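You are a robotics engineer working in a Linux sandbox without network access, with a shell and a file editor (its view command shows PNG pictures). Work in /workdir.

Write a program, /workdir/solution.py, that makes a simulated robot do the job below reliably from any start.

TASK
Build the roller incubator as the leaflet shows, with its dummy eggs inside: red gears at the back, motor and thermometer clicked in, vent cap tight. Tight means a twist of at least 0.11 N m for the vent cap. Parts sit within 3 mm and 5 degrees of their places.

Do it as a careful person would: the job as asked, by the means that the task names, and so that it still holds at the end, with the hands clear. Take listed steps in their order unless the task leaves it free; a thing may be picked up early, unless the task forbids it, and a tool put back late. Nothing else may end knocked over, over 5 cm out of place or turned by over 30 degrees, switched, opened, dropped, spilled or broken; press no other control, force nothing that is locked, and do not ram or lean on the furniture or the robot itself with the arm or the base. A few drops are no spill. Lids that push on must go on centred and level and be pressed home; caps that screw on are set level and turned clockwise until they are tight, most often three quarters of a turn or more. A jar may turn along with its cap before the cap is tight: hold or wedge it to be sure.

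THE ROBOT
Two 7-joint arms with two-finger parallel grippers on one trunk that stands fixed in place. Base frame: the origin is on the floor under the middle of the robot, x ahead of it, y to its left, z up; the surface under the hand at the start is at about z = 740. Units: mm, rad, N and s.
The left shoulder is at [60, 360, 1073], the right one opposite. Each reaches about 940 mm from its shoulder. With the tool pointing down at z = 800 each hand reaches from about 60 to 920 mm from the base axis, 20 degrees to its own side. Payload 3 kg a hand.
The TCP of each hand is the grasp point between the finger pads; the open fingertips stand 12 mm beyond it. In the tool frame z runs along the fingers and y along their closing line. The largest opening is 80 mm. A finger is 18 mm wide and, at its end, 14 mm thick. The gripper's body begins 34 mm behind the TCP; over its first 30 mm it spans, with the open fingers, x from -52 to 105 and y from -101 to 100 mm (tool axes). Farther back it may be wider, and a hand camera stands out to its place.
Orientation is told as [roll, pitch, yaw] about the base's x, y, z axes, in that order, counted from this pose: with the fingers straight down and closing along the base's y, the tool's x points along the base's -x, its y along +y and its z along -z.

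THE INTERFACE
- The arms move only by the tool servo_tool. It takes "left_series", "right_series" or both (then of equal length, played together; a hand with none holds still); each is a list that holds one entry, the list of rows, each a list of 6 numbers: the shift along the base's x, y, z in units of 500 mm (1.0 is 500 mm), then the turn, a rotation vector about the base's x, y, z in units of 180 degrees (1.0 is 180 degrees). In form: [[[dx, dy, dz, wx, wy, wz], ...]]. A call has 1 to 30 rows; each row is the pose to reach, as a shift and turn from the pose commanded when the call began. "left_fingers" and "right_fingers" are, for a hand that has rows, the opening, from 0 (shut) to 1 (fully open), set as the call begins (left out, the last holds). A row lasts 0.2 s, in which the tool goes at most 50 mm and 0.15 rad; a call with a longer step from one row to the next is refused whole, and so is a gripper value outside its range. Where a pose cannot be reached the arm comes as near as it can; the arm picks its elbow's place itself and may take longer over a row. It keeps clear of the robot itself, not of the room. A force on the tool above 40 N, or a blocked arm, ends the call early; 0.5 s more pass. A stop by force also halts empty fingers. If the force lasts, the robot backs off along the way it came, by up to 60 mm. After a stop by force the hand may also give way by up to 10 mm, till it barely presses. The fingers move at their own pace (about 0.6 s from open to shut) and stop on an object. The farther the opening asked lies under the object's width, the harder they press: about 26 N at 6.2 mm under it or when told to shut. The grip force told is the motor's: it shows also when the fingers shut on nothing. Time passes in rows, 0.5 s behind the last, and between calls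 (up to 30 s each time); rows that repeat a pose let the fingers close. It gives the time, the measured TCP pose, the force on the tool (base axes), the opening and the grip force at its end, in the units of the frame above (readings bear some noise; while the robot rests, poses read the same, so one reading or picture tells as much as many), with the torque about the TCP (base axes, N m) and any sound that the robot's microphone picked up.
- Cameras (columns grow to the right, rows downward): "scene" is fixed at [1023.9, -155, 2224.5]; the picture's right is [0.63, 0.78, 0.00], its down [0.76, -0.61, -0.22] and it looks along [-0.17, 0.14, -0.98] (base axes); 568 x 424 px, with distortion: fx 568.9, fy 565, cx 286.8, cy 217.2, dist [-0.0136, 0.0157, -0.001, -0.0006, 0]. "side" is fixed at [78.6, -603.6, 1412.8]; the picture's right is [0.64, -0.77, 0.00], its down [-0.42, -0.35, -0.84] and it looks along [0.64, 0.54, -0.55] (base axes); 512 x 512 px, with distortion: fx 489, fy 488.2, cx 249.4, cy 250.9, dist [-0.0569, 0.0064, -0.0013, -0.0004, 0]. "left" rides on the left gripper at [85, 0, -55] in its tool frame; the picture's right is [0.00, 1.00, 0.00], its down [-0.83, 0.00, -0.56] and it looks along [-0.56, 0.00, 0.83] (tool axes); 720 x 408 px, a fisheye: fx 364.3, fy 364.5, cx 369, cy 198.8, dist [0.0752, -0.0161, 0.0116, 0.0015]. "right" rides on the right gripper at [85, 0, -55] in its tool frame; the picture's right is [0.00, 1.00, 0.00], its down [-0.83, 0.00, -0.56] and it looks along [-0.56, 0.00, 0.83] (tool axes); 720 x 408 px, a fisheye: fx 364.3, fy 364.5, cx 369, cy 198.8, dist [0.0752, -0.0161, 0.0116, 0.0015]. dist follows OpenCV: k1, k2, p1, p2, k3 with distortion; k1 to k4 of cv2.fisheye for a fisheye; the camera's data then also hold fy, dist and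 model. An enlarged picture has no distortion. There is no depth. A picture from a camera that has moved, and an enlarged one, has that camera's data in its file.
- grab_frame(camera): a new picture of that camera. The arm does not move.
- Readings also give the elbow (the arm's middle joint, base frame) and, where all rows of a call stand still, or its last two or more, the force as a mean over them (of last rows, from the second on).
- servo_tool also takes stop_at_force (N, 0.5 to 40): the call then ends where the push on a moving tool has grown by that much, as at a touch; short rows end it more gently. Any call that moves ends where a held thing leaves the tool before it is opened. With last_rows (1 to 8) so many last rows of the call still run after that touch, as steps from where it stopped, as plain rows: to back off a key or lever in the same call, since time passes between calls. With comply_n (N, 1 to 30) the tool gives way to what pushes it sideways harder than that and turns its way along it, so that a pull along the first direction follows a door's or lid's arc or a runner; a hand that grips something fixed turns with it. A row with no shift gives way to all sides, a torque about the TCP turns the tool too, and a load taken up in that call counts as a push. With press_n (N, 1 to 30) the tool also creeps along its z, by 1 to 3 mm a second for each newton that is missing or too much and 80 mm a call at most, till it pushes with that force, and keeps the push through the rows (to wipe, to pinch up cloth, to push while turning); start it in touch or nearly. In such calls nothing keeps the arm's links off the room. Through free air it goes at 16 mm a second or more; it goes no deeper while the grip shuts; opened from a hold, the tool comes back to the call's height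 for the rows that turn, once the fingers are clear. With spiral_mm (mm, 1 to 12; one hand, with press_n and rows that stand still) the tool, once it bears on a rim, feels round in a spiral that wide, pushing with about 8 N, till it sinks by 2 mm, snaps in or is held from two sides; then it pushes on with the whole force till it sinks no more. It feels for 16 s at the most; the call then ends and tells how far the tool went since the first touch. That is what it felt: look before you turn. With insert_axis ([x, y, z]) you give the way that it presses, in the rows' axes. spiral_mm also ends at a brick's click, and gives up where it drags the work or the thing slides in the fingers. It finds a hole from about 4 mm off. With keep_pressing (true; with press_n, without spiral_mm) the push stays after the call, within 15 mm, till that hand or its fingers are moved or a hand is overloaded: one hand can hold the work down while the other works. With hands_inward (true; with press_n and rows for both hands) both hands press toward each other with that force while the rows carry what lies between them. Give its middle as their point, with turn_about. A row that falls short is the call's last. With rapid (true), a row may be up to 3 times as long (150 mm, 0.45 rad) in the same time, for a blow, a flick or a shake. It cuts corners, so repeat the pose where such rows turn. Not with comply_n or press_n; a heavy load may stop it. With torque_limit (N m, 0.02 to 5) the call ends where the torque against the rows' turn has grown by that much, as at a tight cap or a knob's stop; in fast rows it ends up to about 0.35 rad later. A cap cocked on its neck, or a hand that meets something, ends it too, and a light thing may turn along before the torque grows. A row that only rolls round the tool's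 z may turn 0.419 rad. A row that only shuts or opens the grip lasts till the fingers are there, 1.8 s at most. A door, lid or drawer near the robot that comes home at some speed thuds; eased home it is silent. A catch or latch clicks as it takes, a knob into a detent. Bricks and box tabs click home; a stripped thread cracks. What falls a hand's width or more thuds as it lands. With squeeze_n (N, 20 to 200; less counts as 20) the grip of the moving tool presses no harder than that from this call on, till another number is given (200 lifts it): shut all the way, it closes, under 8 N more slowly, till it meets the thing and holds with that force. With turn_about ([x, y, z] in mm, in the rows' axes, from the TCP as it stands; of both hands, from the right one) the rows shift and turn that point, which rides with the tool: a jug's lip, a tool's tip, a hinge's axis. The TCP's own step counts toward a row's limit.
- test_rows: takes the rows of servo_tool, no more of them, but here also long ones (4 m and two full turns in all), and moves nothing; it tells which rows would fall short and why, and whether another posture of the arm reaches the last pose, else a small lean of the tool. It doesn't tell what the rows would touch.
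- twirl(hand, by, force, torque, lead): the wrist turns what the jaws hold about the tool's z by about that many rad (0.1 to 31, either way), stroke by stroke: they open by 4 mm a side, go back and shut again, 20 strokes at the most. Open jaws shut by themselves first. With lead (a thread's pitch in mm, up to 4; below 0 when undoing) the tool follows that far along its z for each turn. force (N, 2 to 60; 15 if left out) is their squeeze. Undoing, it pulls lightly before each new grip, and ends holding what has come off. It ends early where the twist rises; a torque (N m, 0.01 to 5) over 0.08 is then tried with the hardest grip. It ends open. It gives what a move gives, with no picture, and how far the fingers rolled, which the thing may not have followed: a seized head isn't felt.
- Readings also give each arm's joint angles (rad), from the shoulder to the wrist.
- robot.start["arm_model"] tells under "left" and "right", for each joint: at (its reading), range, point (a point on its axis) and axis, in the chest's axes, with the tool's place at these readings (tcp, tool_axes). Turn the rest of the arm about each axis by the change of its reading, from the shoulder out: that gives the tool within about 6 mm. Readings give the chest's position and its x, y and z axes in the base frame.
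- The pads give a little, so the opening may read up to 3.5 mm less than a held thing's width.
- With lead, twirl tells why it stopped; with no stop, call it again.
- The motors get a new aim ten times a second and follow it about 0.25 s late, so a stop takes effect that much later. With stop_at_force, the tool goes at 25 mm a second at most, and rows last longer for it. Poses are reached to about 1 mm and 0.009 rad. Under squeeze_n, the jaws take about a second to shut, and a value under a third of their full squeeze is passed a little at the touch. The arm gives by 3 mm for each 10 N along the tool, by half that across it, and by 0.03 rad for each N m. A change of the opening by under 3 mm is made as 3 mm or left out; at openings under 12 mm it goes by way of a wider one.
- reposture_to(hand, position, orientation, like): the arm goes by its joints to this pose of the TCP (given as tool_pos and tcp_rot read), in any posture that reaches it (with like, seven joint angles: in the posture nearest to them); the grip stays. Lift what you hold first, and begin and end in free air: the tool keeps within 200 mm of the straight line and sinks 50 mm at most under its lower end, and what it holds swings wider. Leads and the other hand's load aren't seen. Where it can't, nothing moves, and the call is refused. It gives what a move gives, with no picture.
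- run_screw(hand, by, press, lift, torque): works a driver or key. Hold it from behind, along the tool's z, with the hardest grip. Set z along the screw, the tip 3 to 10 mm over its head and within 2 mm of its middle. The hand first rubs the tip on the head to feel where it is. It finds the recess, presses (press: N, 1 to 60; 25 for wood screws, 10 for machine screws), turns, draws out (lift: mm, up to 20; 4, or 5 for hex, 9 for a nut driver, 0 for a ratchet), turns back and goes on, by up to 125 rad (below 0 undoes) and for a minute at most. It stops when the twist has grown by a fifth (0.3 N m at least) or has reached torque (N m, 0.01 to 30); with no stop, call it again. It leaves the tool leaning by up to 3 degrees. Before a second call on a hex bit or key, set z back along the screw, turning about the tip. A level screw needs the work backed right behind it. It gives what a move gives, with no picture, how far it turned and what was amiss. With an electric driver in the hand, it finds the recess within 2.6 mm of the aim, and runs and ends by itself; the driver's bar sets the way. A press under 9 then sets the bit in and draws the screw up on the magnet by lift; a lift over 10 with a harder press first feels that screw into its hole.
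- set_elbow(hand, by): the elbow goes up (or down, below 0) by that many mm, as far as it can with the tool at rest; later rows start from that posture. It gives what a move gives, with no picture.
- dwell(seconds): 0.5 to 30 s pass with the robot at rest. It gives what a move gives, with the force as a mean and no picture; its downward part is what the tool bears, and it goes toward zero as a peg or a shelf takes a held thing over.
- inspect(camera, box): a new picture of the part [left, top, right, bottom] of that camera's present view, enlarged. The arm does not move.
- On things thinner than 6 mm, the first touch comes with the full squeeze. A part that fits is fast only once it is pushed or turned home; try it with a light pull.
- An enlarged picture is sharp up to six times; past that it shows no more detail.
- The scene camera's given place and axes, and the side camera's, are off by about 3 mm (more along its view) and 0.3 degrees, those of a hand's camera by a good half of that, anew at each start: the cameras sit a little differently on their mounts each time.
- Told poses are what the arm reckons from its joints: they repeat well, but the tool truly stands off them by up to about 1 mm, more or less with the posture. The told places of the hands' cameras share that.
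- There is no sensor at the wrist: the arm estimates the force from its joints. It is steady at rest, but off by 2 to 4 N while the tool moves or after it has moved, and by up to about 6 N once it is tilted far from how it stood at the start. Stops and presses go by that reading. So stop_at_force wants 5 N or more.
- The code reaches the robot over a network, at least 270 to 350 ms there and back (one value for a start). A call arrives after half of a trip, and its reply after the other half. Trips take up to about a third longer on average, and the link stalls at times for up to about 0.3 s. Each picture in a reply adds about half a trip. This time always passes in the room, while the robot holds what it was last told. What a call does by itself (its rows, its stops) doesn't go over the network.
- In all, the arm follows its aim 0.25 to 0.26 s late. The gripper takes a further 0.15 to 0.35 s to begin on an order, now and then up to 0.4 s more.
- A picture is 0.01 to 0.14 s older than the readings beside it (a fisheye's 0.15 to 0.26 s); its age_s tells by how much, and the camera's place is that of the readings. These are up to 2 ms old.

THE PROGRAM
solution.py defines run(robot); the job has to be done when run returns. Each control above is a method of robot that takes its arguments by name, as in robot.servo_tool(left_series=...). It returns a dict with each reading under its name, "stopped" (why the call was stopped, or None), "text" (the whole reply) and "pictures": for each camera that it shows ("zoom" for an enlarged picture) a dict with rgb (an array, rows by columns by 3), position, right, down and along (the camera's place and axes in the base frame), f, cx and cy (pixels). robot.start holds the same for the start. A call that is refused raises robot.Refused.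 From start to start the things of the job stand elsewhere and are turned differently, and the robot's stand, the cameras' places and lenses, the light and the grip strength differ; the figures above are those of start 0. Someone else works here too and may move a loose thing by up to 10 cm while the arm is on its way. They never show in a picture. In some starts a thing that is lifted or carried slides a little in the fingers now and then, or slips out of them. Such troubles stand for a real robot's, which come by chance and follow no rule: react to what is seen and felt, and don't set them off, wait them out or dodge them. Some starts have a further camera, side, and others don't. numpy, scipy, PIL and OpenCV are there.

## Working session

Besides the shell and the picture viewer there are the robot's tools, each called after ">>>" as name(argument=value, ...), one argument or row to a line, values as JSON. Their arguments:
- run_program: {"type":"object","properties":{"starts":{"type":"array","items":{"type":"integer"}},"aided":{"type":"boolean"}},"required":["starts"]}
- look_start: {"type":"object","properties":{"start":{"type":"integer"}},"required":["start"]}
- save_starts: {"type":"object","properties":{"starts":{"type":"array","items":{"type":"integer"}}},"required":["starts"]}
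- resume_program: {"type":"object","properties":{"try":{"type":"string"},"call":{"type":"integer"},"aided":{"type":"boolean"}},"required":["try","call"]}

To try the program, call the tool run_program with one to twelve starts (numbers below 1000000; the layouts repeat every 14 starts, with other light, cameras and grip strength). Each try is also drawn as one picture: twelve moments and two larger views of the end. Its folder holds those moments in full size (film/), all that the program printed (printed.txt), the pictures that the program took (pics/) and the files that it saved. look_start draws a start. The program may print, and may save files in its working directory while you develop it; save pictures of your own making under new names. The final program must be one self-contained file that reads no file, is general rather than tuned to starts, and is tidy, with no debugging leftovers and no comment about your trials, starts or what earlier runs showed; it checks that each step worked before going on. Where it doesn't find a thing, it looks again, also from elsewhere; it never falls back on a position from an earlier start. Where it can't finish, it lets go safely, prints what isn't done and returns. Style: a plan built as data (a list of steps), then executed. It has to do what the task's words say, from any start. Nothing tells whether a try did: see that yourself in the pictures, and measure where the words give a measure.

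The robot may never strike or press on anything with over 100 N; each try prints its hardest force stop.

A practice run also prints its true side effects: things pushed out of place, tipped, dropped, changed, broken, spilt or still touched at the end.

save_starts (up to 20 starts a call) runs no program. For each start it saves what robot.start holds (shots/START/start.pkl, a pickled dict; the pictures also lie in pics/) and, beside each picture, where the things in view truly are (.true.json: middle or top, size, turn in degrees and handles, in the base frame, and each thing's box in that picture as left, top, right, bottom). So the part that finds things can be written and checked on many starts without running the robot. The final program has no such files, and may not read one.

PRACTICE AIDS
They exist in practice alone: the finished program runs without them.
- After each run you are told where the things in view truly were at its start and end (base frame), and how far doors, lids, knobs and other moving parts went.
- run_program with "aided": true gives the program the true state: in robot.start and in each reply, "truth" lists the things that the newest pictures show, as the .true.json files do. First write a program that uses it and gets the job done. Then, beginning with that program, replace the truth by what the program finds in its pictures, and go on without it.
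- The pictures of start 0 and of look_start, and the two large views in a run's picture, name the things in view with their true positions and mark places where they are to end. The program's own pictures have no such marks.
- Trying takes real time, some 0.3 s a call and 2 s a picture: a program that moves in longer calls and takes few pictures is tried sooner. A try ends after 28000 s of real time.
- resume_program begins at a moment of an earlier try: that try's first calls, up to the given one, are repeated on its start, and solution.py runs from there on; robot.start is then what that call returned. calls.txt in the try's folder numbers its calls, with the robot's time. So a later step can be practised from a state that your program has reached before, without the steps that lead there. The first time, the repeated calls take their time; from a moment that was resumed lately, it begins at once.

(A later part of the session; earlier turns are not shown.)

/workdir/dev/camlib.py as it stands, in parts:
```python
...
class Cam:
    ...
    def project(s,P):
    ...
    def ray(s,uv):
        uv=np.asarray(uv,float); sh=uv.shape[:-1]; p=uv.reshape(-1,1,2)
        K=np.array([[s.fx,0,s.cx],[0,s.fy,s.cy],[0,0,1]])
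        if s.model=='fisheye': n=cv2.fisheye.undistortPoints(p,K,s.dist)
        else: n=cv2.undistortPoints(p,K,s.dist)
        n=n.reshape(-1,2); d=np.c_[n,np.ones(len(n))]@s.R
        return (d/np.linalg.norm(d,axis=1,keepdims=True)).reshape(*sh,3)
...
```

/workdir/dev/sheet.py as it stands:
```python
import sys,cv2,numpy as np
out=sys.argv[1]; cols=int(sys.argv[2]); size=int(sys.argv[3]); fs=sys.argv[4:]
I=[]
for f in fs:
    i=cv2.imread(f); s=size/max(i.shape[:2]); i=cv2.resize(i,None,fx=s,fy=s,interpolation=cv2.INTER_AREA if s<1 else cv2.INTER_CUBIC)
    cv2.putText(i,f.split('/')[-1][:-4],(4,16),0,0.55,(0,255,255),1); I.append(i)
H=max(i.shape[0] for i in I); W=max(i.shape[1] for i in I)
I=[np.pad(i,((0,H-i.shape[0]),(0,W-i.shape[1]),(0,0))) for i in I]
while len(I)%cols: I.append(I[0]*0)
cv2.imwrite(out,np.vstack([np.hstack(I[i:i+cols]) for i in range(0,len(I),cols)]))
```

>>> run_program(
  starts=[12],
  aided=true,
)

```text
start 12: the program ran to its end; ended at 145 s after 77 calls; force stops 0; side effects: none; picture: runs/006_start12/film.png
truly, at the start (base frame, mm): water pan middle [672.0, 513.0, 750.0], turned 38.0 degrees; wick pot middle [708.0, -460.0, 763.0], turned 63.0 degrees; egg roller middle [839.0, -169.0, 764.0], turned -83.0 degrees; egg roller middle [844.0, -212.0, 764.0], turned -83.0 degrees; egg roller middle [850.0, -257.0, 764.0], turned -83.0 degrees; egg roller middle [855.0, -300.0, 764.0], turned -83.0 degrees; keeper bar middle [614.0, 82.0, 746.0], turned -98.0 degrees; keeper bar middle [642.0, -105.0, 746.0], turned 89.0 degrees; dummy egg middle [712.0, -189.0, 765.0], turned -90.0 degrees; dummy egg middle [712.0, -249.0, 765.0], turned -90.0 degrees; dummy egg middle [712.0, -309.0, 765.0],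 turned -90.0 degrees; incubator cover middle [860.0, 375.0, 797.0], turned -91.0 degrees; turning motor middle [825.0, -509.0, 757.0], turned -152.0 degrees; vent cap middle [657.0, 204.0, 747.0], turned -70.0 degrees; stem thermometer middle [613.0, 419.0, 760.0], turned 78.0 degrees; thermometer stand middle [683.0, 322.0, 756.0], turned -90.0 degrees
truly, at the end (base frame, mm): water pan middle [672.0, 513.0, 750.0], turned 38.0 degrees; wick pot middle [708.0, -460.0, 763.0], turned 63.0 degrees; egg roller middle [839.0, -169.0, 764.0], turned -83.0 degrees; egg roller middle [844.0, -212.0, 764.0], turned -83.0 degrees; egg roller middle [850.0, -257.0, 764.0], turned -83.0 degrees; egg roller middle [855.0, -300.0, 764.0], turned -83.0 degrees; keeper bar middle [614.0, 82.0, 746.0], turned -98.0 degrees; keeper bar middle [642.0, -105.0, 746.0], turned 89.0 degrees; dummy egg middle [712.0, -189.0, 765.0], turned -90.0 degrees; dummy egg middle [712.0, -249.0, 765.0], turned -90.0 degrees; dummy egg middle [712.0, -309.0, 765.0], turned -90.0 degrees; incubator cover middle [860.0, 375.0, 797.0], turned -91.0 degrees; turning motor middle [825.0, -509.0, 757.0], turned -152.0 degrees; vent cap middle [657.0, 204.0, 747.0], turned -70.0 degrees; stem thermometer middle [613.0, 419.0, 760.0], turned 78.0 degrees; roller holder middle [847.0, -235.0, 753.0], turned -83.0 degrees
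 [-0.4, -0.2, -0.1] w 80.0 None [-0.52  0.62  0.38  1.78 -0.34  0.36  0.04]
move left [850.6 495.9 945.3] err [ 0.1 -0.2 -0.9] [0.2  0.13 0.1 ] F [0.0, 0.2, 1.7] w 80.0 None [-0.3   1.23  0.5   0.47 -0.47  1.49 -1.3 ]
move left [842.2 280.  947.3] err [-2.1 -0.7  0.3] [-0.   -0.3  -0.23] F [0.1, -2.2, 1.2] w 80.0 None [ 0.04  1.24  0.26  0.38 -0.24  1.61  0.13]
move left [788.4 280.  923.3] err [2.4 1.3 0.5] [-0.1   0.31  0.07] F [0.4, -0.2, -0.5] w 80.0 None [-0.21  0.61  0.33  1.76 -0.53  0.4   0.48]
move left [850.6 305.9 945.3] err [-0.6 -0.3 -0.4] [-0.15  0.07  0.33] F [0.4, -0.1, -1.5] w 80.0 None [-0.18  1.08  0.56  0.8  -0.5   1.36 -1.  ]
move left [842.2 375.  952.3] err [ 0.2 -0.3  0.2] [ 0.29 -0.02 -0.31] F [-1.1, -1.9, 0.9] w 80.0 None [-0.12  1.2   0.37  0.47 -0.35  1.59  0.04]
move left [788.4 375.  928.3] err [ 0.5 -0.2  0.3] [-0.1   0.02 -0.05] F [-0.2, -1.5, 0.6] w 80.0 None [-0.4   0.6   0.39  1.8  -0.47  0.37  0.29]
move left [850.6 400.9 950.3] err [0.  0.2 0.4] [-0.08  0.22 -0.02] F [2.5, -1.5, 1.8] w 80.0 None [-0.3   1.08  0.57  0.78 -0.51  1.38 -1.12]
move left [ 620  200 1000] err [-0.5  0.2 -0.8] [0.29 0.   0.29] F [0.6, -0.3, -0.1] w 80.0 None [-0.34  0.22  0.65  2.03 -0.17  0.94  0.4 ]
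move right [ 600 -130 1060] err [0.6 0.4 0.4] [ 0.21 -0.29  0.27] F [-1.0, -0.2, -1.5] w 80.0 None [ 0.28  0.11 -0.11  2.12  1.17  1.11 -2.08]
move left [600 150 980] err [-0.4 -1.3 -0.2] [-0.23  0.11 -0.17] F [0.9, 0.0, -1.0] w 80.0 None [-0.27  0.25  0.67  2.06 -0.19  0.9   0.5 ]
move left [600 150 980] err [ 0.2  1.4 -0.2] [ 0.    0.   -0.13] F [0.6, -0.5, 0.5] w 80.0 None [-0.48  0.3   0.89  2.06 -0.3   0.91 -1.  ]
move left [600 150 980] err [ 0.5 -0.4  0.7] [ 0.   -0.11  0.15] F [0.0, -0.8, 1.3] w 80.0 None [-0.72  0.47  1.18  2.04 -0.53  0.98 -2.41]
move left [600 150 980] err [0.  0.3 0.2] [-0.29  0.11  0.22] F [1.8, 0.0, 0.5] w 32.2 None [-0.48  0.3   0.89  2.06 -0.29  0.91 -1.  ]
move left [600 150 980] err [-0.2 -0.2 -0.3] [ 0.17 -0.   -0.41] F [0.8, -0.3, 0.8] w 0.0 None [-0.48  0.3   0.89  2.05 -0.3   0.92 -1.  ]
move left [ 550  400 1050] err [-0.7  0.  -0.2] [ 0.   -0.29  0.4 ] F [1.8, 0.5, 0.2] w 79.4 None [-0.81 -0.19  0.7   2.3   0.15  1.   -0.19]
move right [ 600 -200 1060] err [ 0.2 -0.1 -0.7] [-0.17  0.11 -0.23] F [-0.4, 0.6, -0.4] w 80.0 None [ 0.4   0.06 -0.12  2.03  0.    1.06  0.29]
move right [ 880 -190  900] err [-0.2  0.1  0.7] [0.   0.21 0.  ] F [1.8, -0.8, -0.8] w 80.0 None [ 0.33  0.93 -0.17  1.28  0.    0.43  0.26]
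```

```bash
cd /workdir; d=runs/006_start12; python3 dev/sheet.py pics/s.png 3 560 $d/therm[0-2].png $d/stand[0-2].png $d/cap[0-2].png;  python3 dev/sheet.py pics/s2.png 3 560 $d/pan[0-2].png $d/bar[0-2].png $d/cover[0-2].png; python3 dev/sheet.py pics/s3.png 3 560 $d/neck[0-2].png $d/grommet[0-2].png $d/handle[0-2].png; python3 dev/sheet.py pics/s4.png 3 600 $d/hand[0-2].png $d/fing[0-4].png $d/own0.png
```

```text
(no output)
```

View /workdir/pics/s.png

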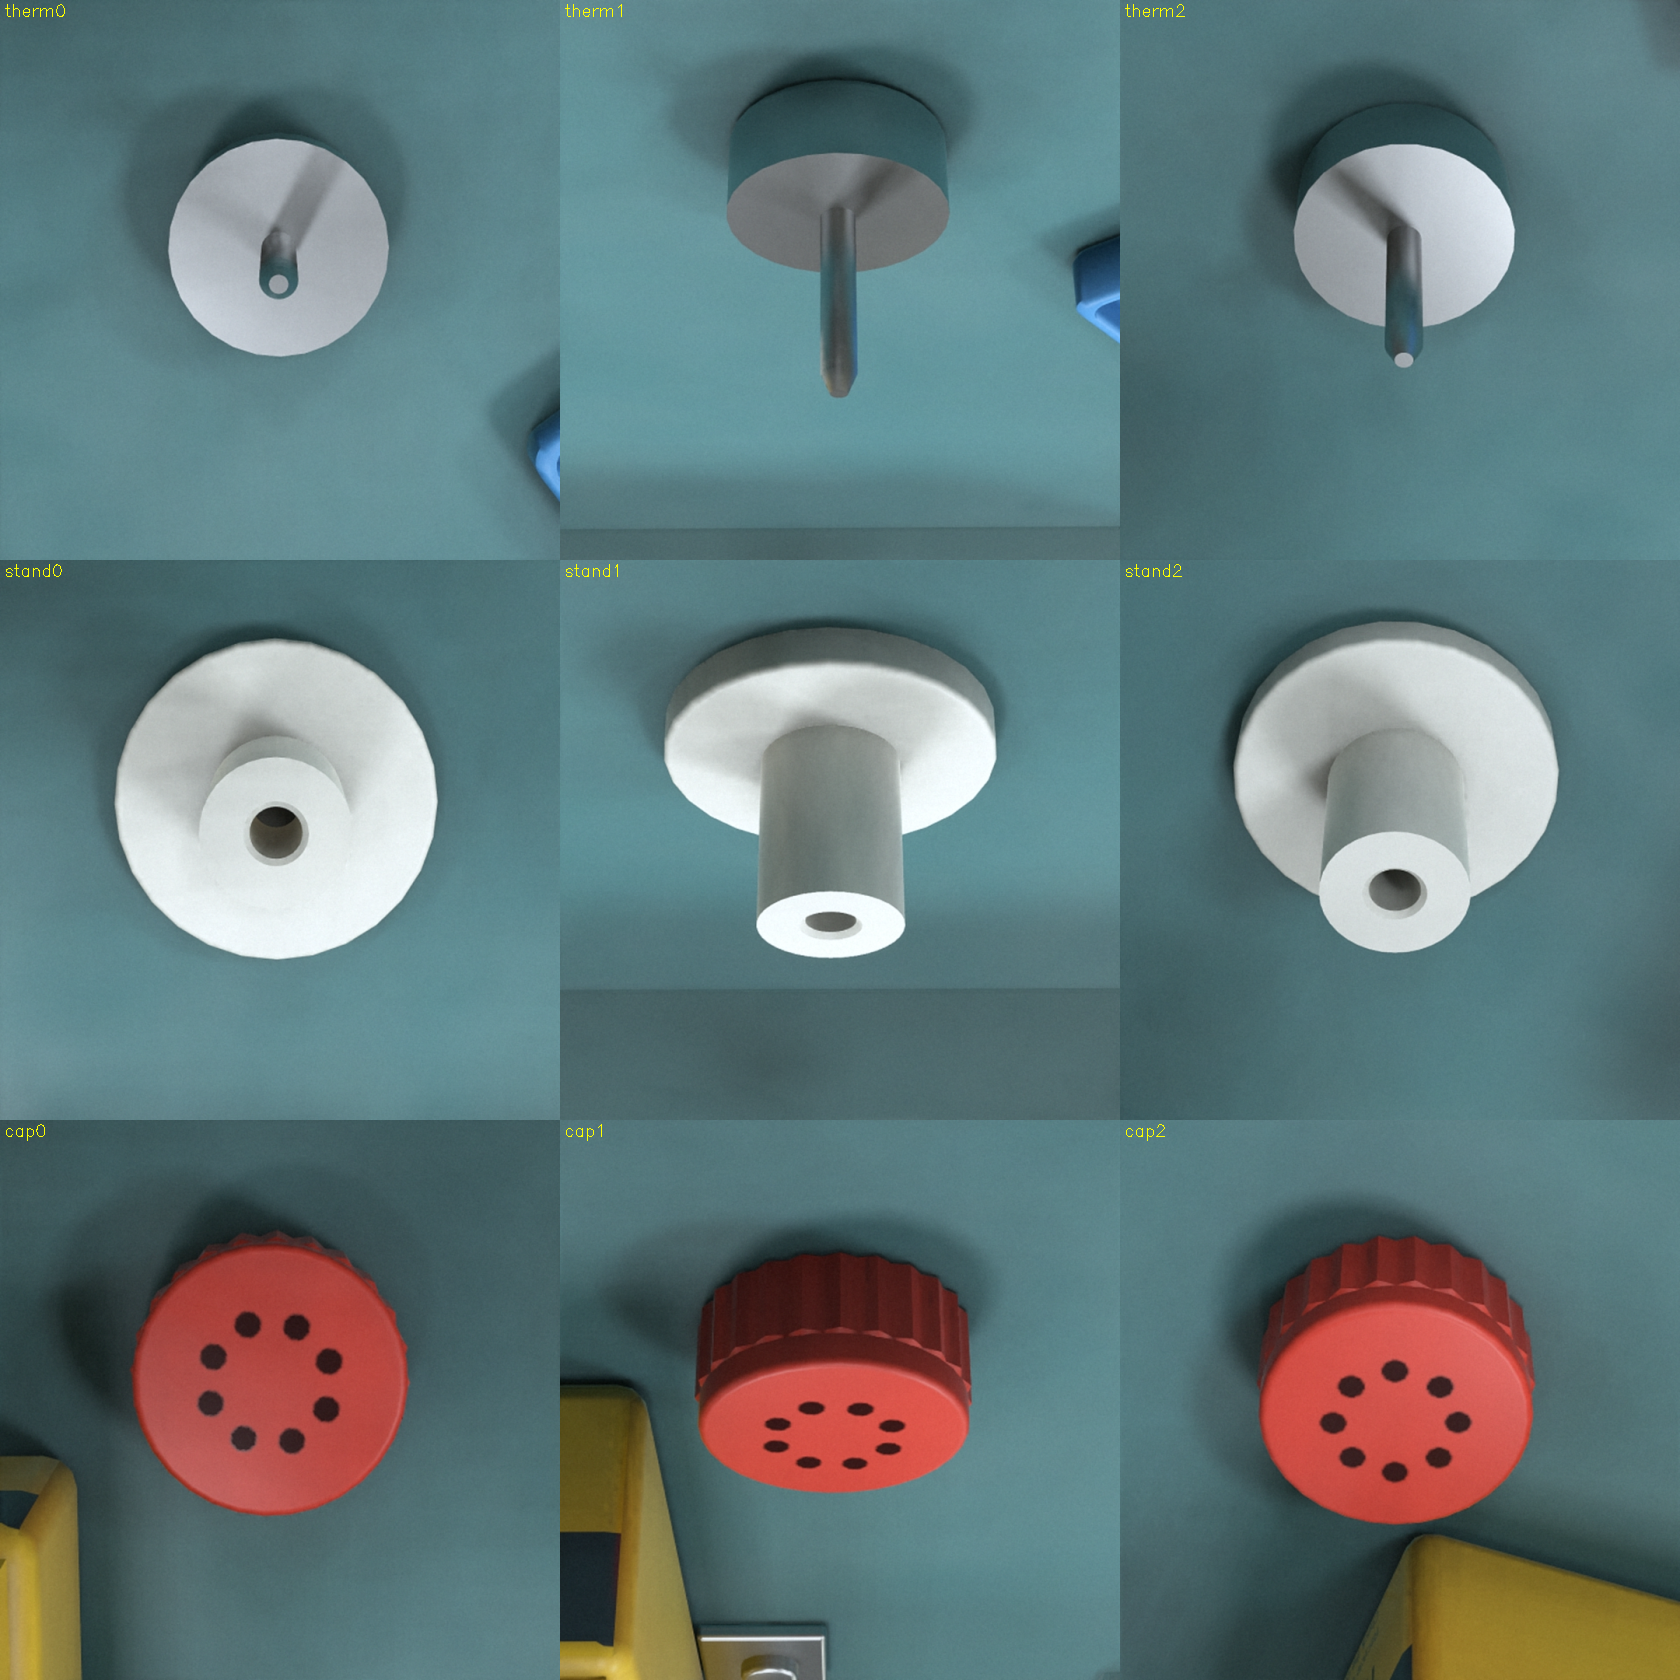

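View /workdir/pics/s2.png

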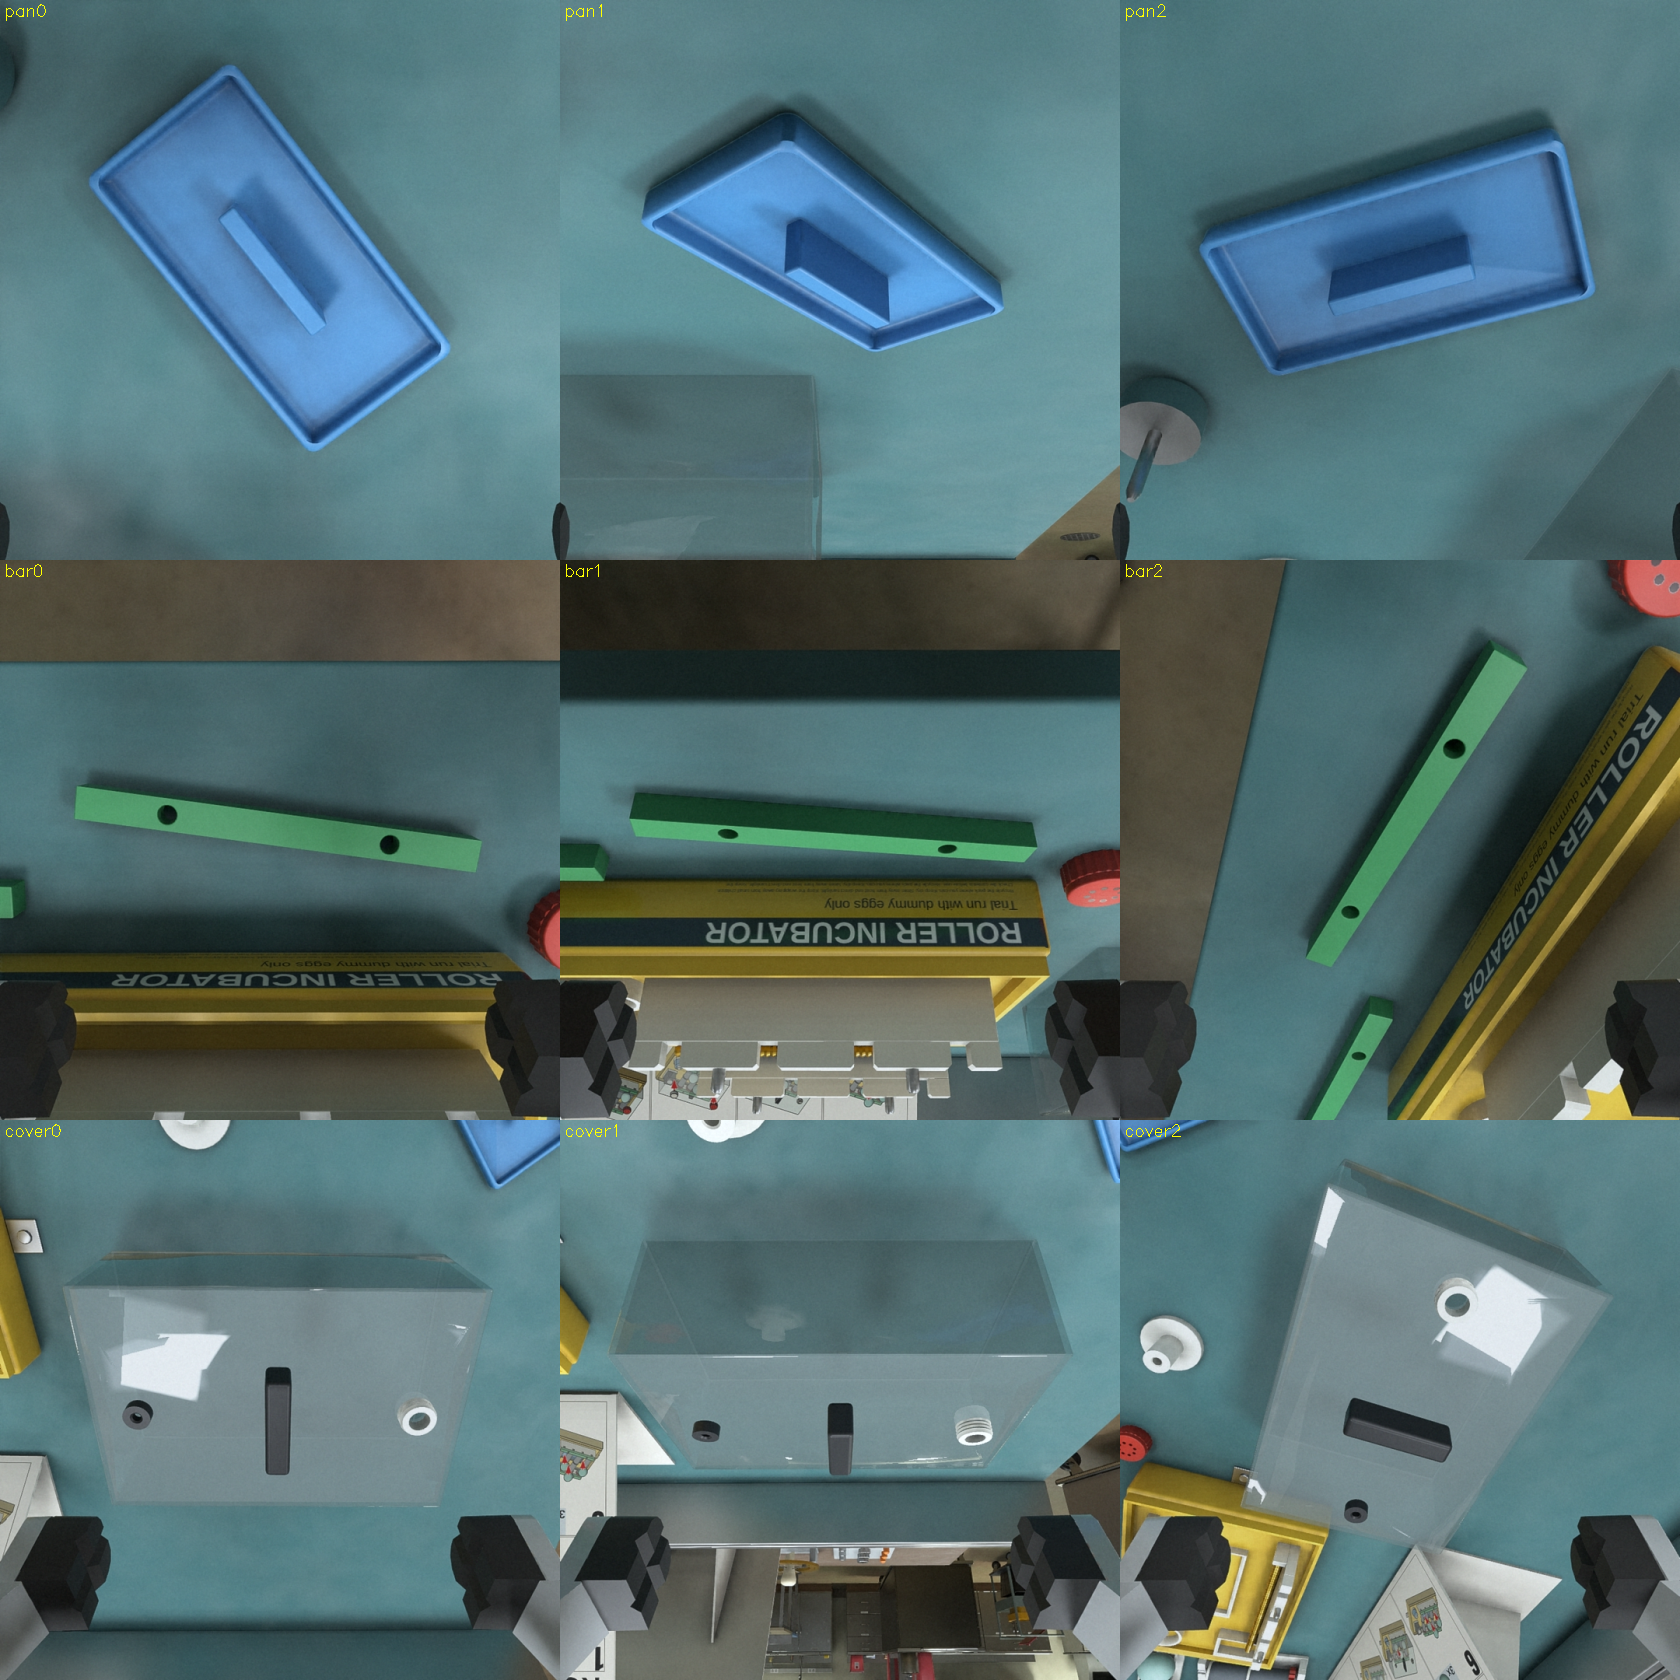

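View /workdir/pics/s3.png

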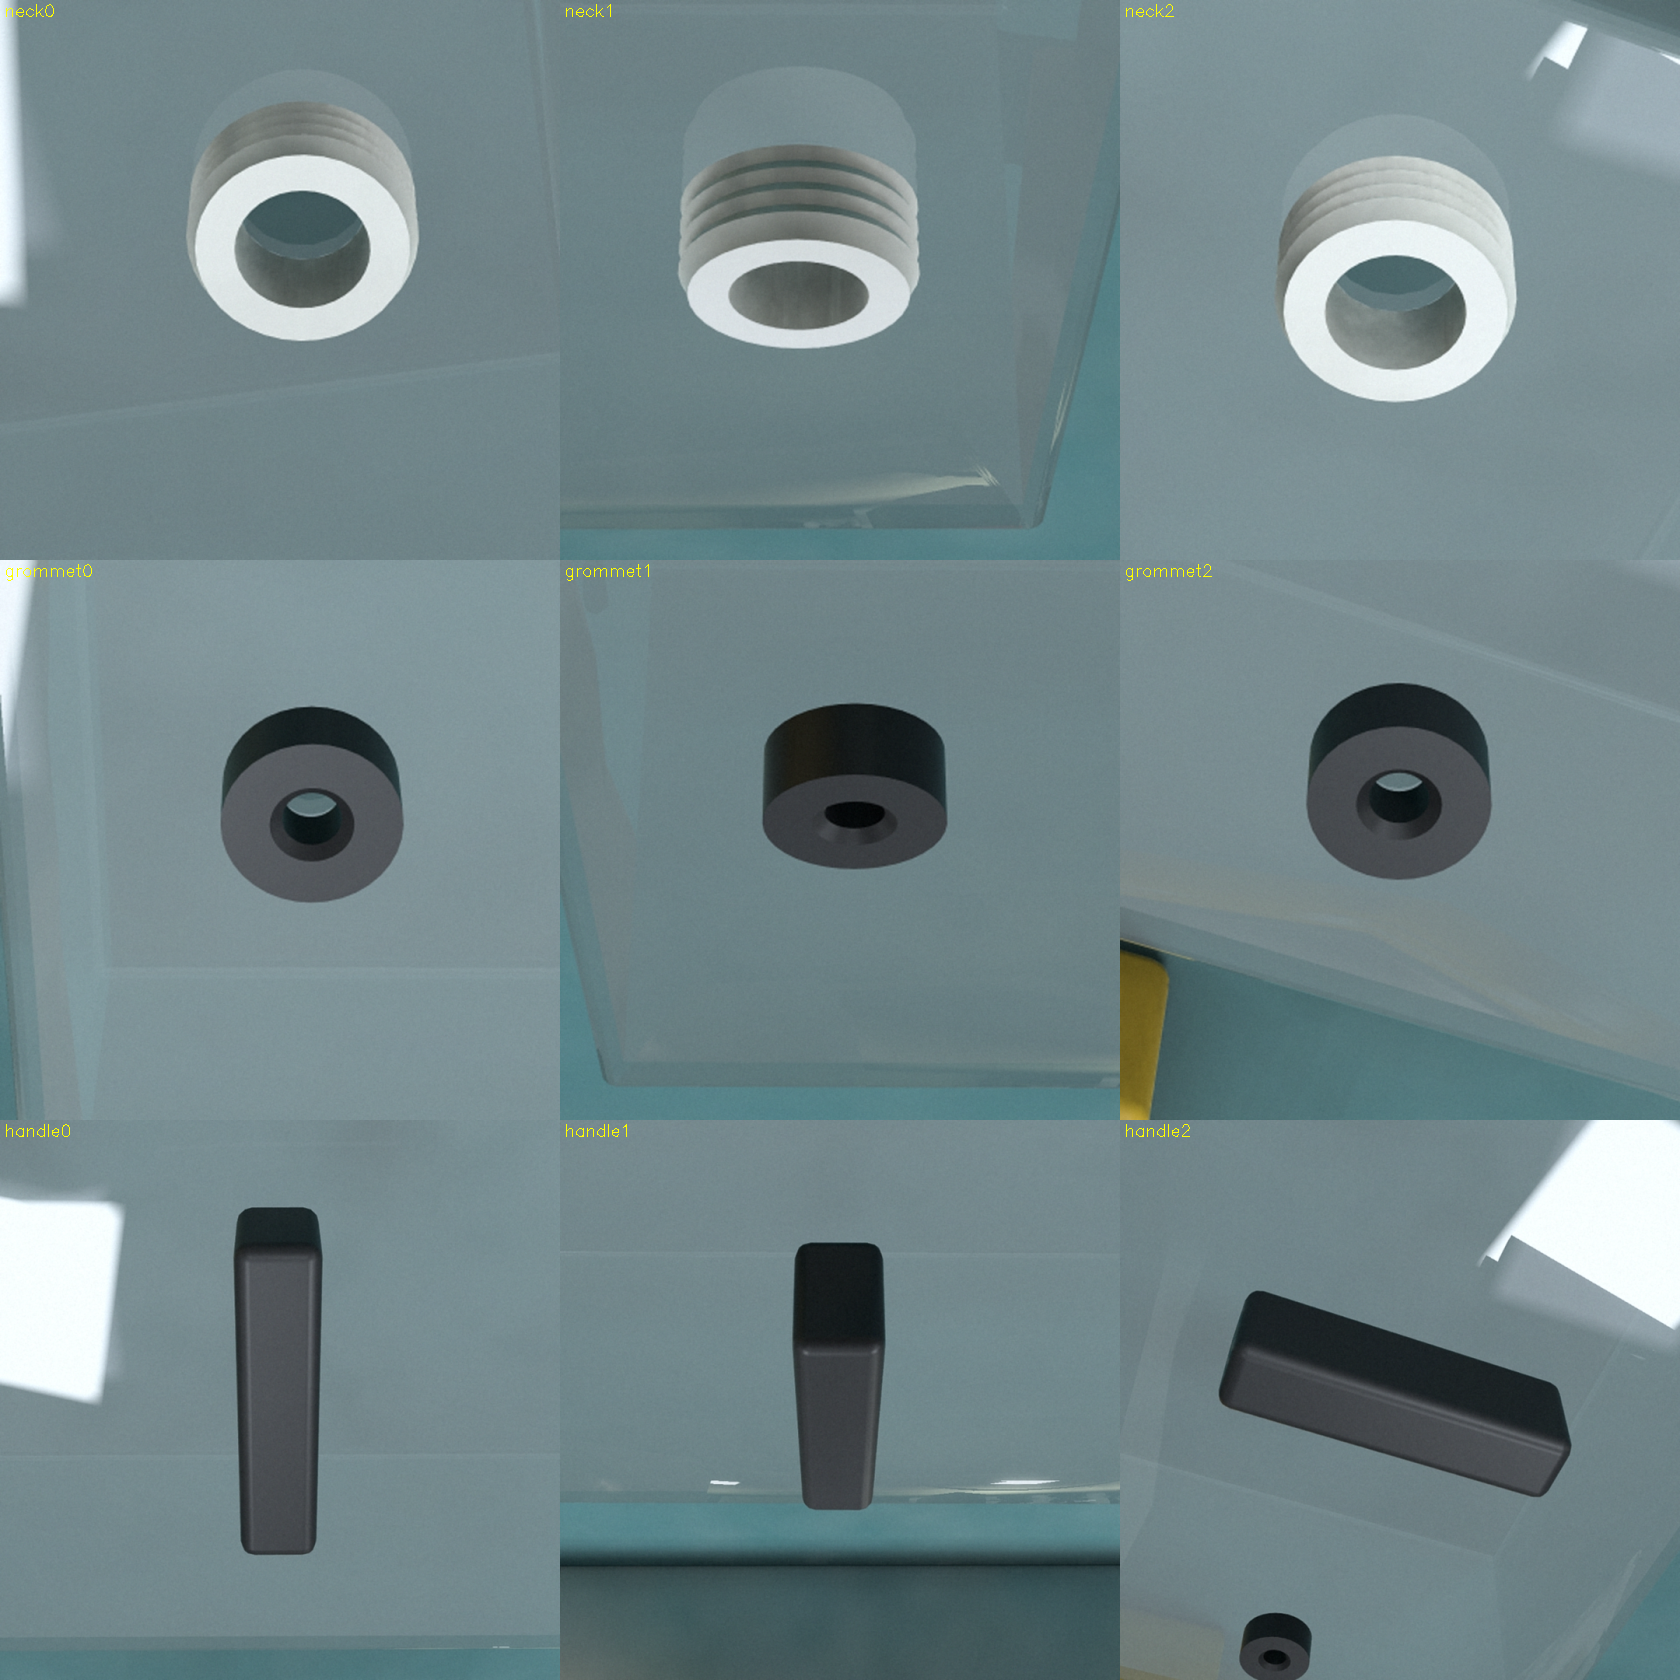

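View /workdir/pics/s4.png

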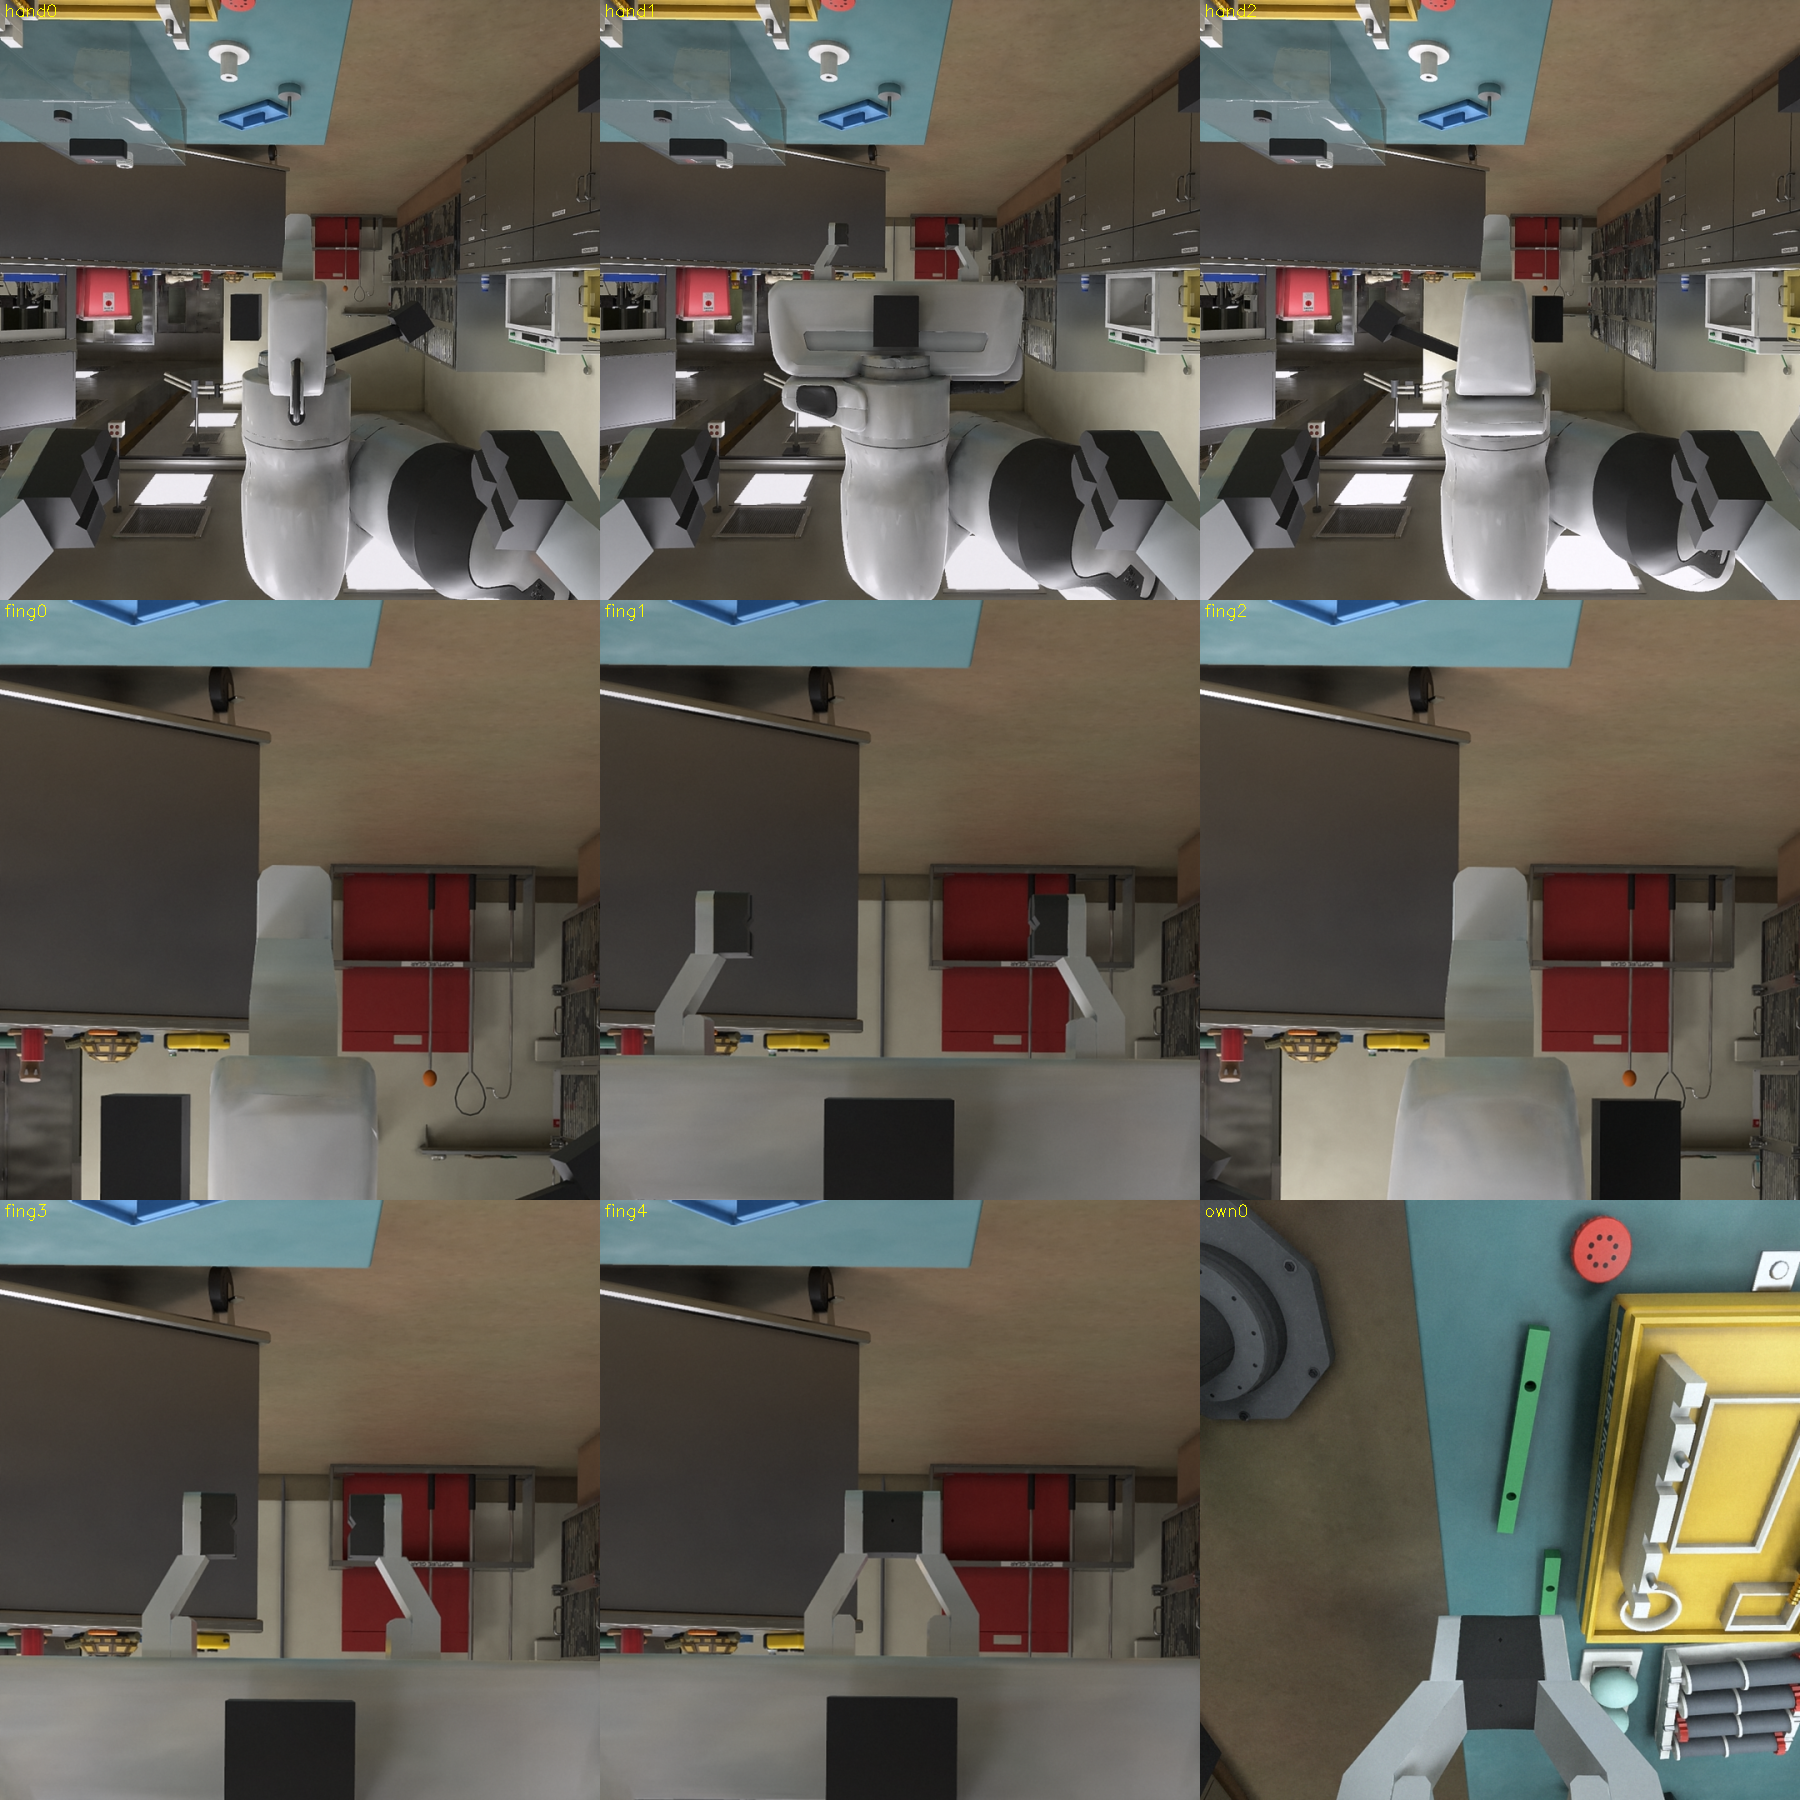

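```bash
cd /workdir; cat > tmp5.py <<'E'
import pickle,sys,numpy as np,cv2
sys.path.insert(0,'dev')
from camlib import *
np.set_printoptions(precision=1,suppress=True,linewidth=200)
C={i:Cam(pickle.load(open(f'runs/005_start12/base{i}.pkl','rb'))) for i in range(7)}
def tri(obs):
    A=np.zeros((3,3)); b=np.zeros(3)
    for i,uv in obs.items():
        d=C[i].ray(np.array(uv,float)); M=np.eye(3)-np.outer(d,d); A+=M; b+=M@C[i].pos
    p=np.linalg.solve(A,b); return p-[763,50,740], max(np.linalg.norm(C[i].project(p)-uv) for i,uv in obs.items())
for n,o in dict(
 rimFL={0:(518,259),1:(675,183),2:(708,242),3:(690,252)} and {0:(518,259),1:(675,183),2:(708,242)},
 rimFR={0:(8,261),1:(14,185),3:(90,479)},
 rimBL={0:(504,582),1:(581,498),2:(567,457),3:(690,252)},
 rimBR={1:(121,498),2:(137,458),3:(385,577)},
 railFRn={0:(127,306),1:(186,267),2:(188,354)},
 railFLn={0:(489,304),1:(642,266),2:(655,352)},
 railFRf={0:(129,326),1:(188,290),2:(192,368)},
 railBRf={0:(149,589),1:(233,528),2:(248,503)},
 railBLf={0:(479,589),1:(568,527),2:(555,502)},
 pinFR={0:(208,318),1:(293,292),2:(296,383),3:(185,411)},
 pinFL={0:(405,316),1:(540,291),2:(545,382),3:(276,239)},
 pinBR={0:(222,593),1:(311,538),3:(455,515)},
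 pinBL={0:(402,593),1:(491,537),3:(582,396)},
 frameFR={0:(205,356),1:(272,293),3:(248,393)},
 frameBL={0:(425,470),1:(521,406),2:(519,400),3:(496,263)},
 frameBR={0:(208,471),1:(282,406),2:(291,400),3:(364,438)},
 sockFR={0:(62,465),1:(122,403),2:(135,402),3:(283,527)},
 sockFL={0:(141,465),1:(209,403),2:(220,402),3:(322,478)},
 ring={0:(92,349),1:(137,287),2:(135,321),3:(195,466)},
 footFL={1:(626,145),2:(656,156)},
 ).items(): print(n,*tri(o))
E
python3 tmp5.py; python3 dev/sheet.py pics/s.png 2 720 runs/005_start12/base[4-6].png runs/006_start12/above.png
```

```text
rimFL [-92.9 125.6  50. ] 1.0705128910830655
rimFR [ -91.8 -136.3   49.6] 0.8992329906399722
rimBL [ 90.7 126.9  48.2] 1.7899934263074382
rimBR [ 103.4 -143.6   39.6] 5.13834292395125
railFRn [-73.1 -62.5  84.9] 0.8749577779589273
railFLn [-73.8 103.8  85.1] 0.9235169487734805
railFRf [-63.6 -63.1  84.5] 1.1642207154814372
railBRf [ 72.  -63.4  84. ] 1.6477996189632151
railBLf [ 71.7 105.9  84. ] 1.2156833919786212
pinFR [-68.1 -23.3  94. ] 1.230469749418716
pinFL [-69.   64.4  94.9] 2.2441835805430066
pinBR [ 68.4 -23.1  91.8] 3.6099071219670624
pinBL [67.  64.8 94.3] 1.2606101347868728
frameFR [-41.3 -38.5  47.2] 2.227064176431929
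frameBL [22.  81.4 48.6] 2.393425498542642
frameBR [ 25.6 -39.   44.7] 2.909994973356741
sockFR [  18.3 -118.1   50.7] 0.4669948425685085
sockFL [ 20.  -74.8  48.5] 2.943425772854204
ring [-45.5 -98.   48.3] 2.1619446947631022
footFL [-94.2 122.3   1.3] 5.0360496043847665
```

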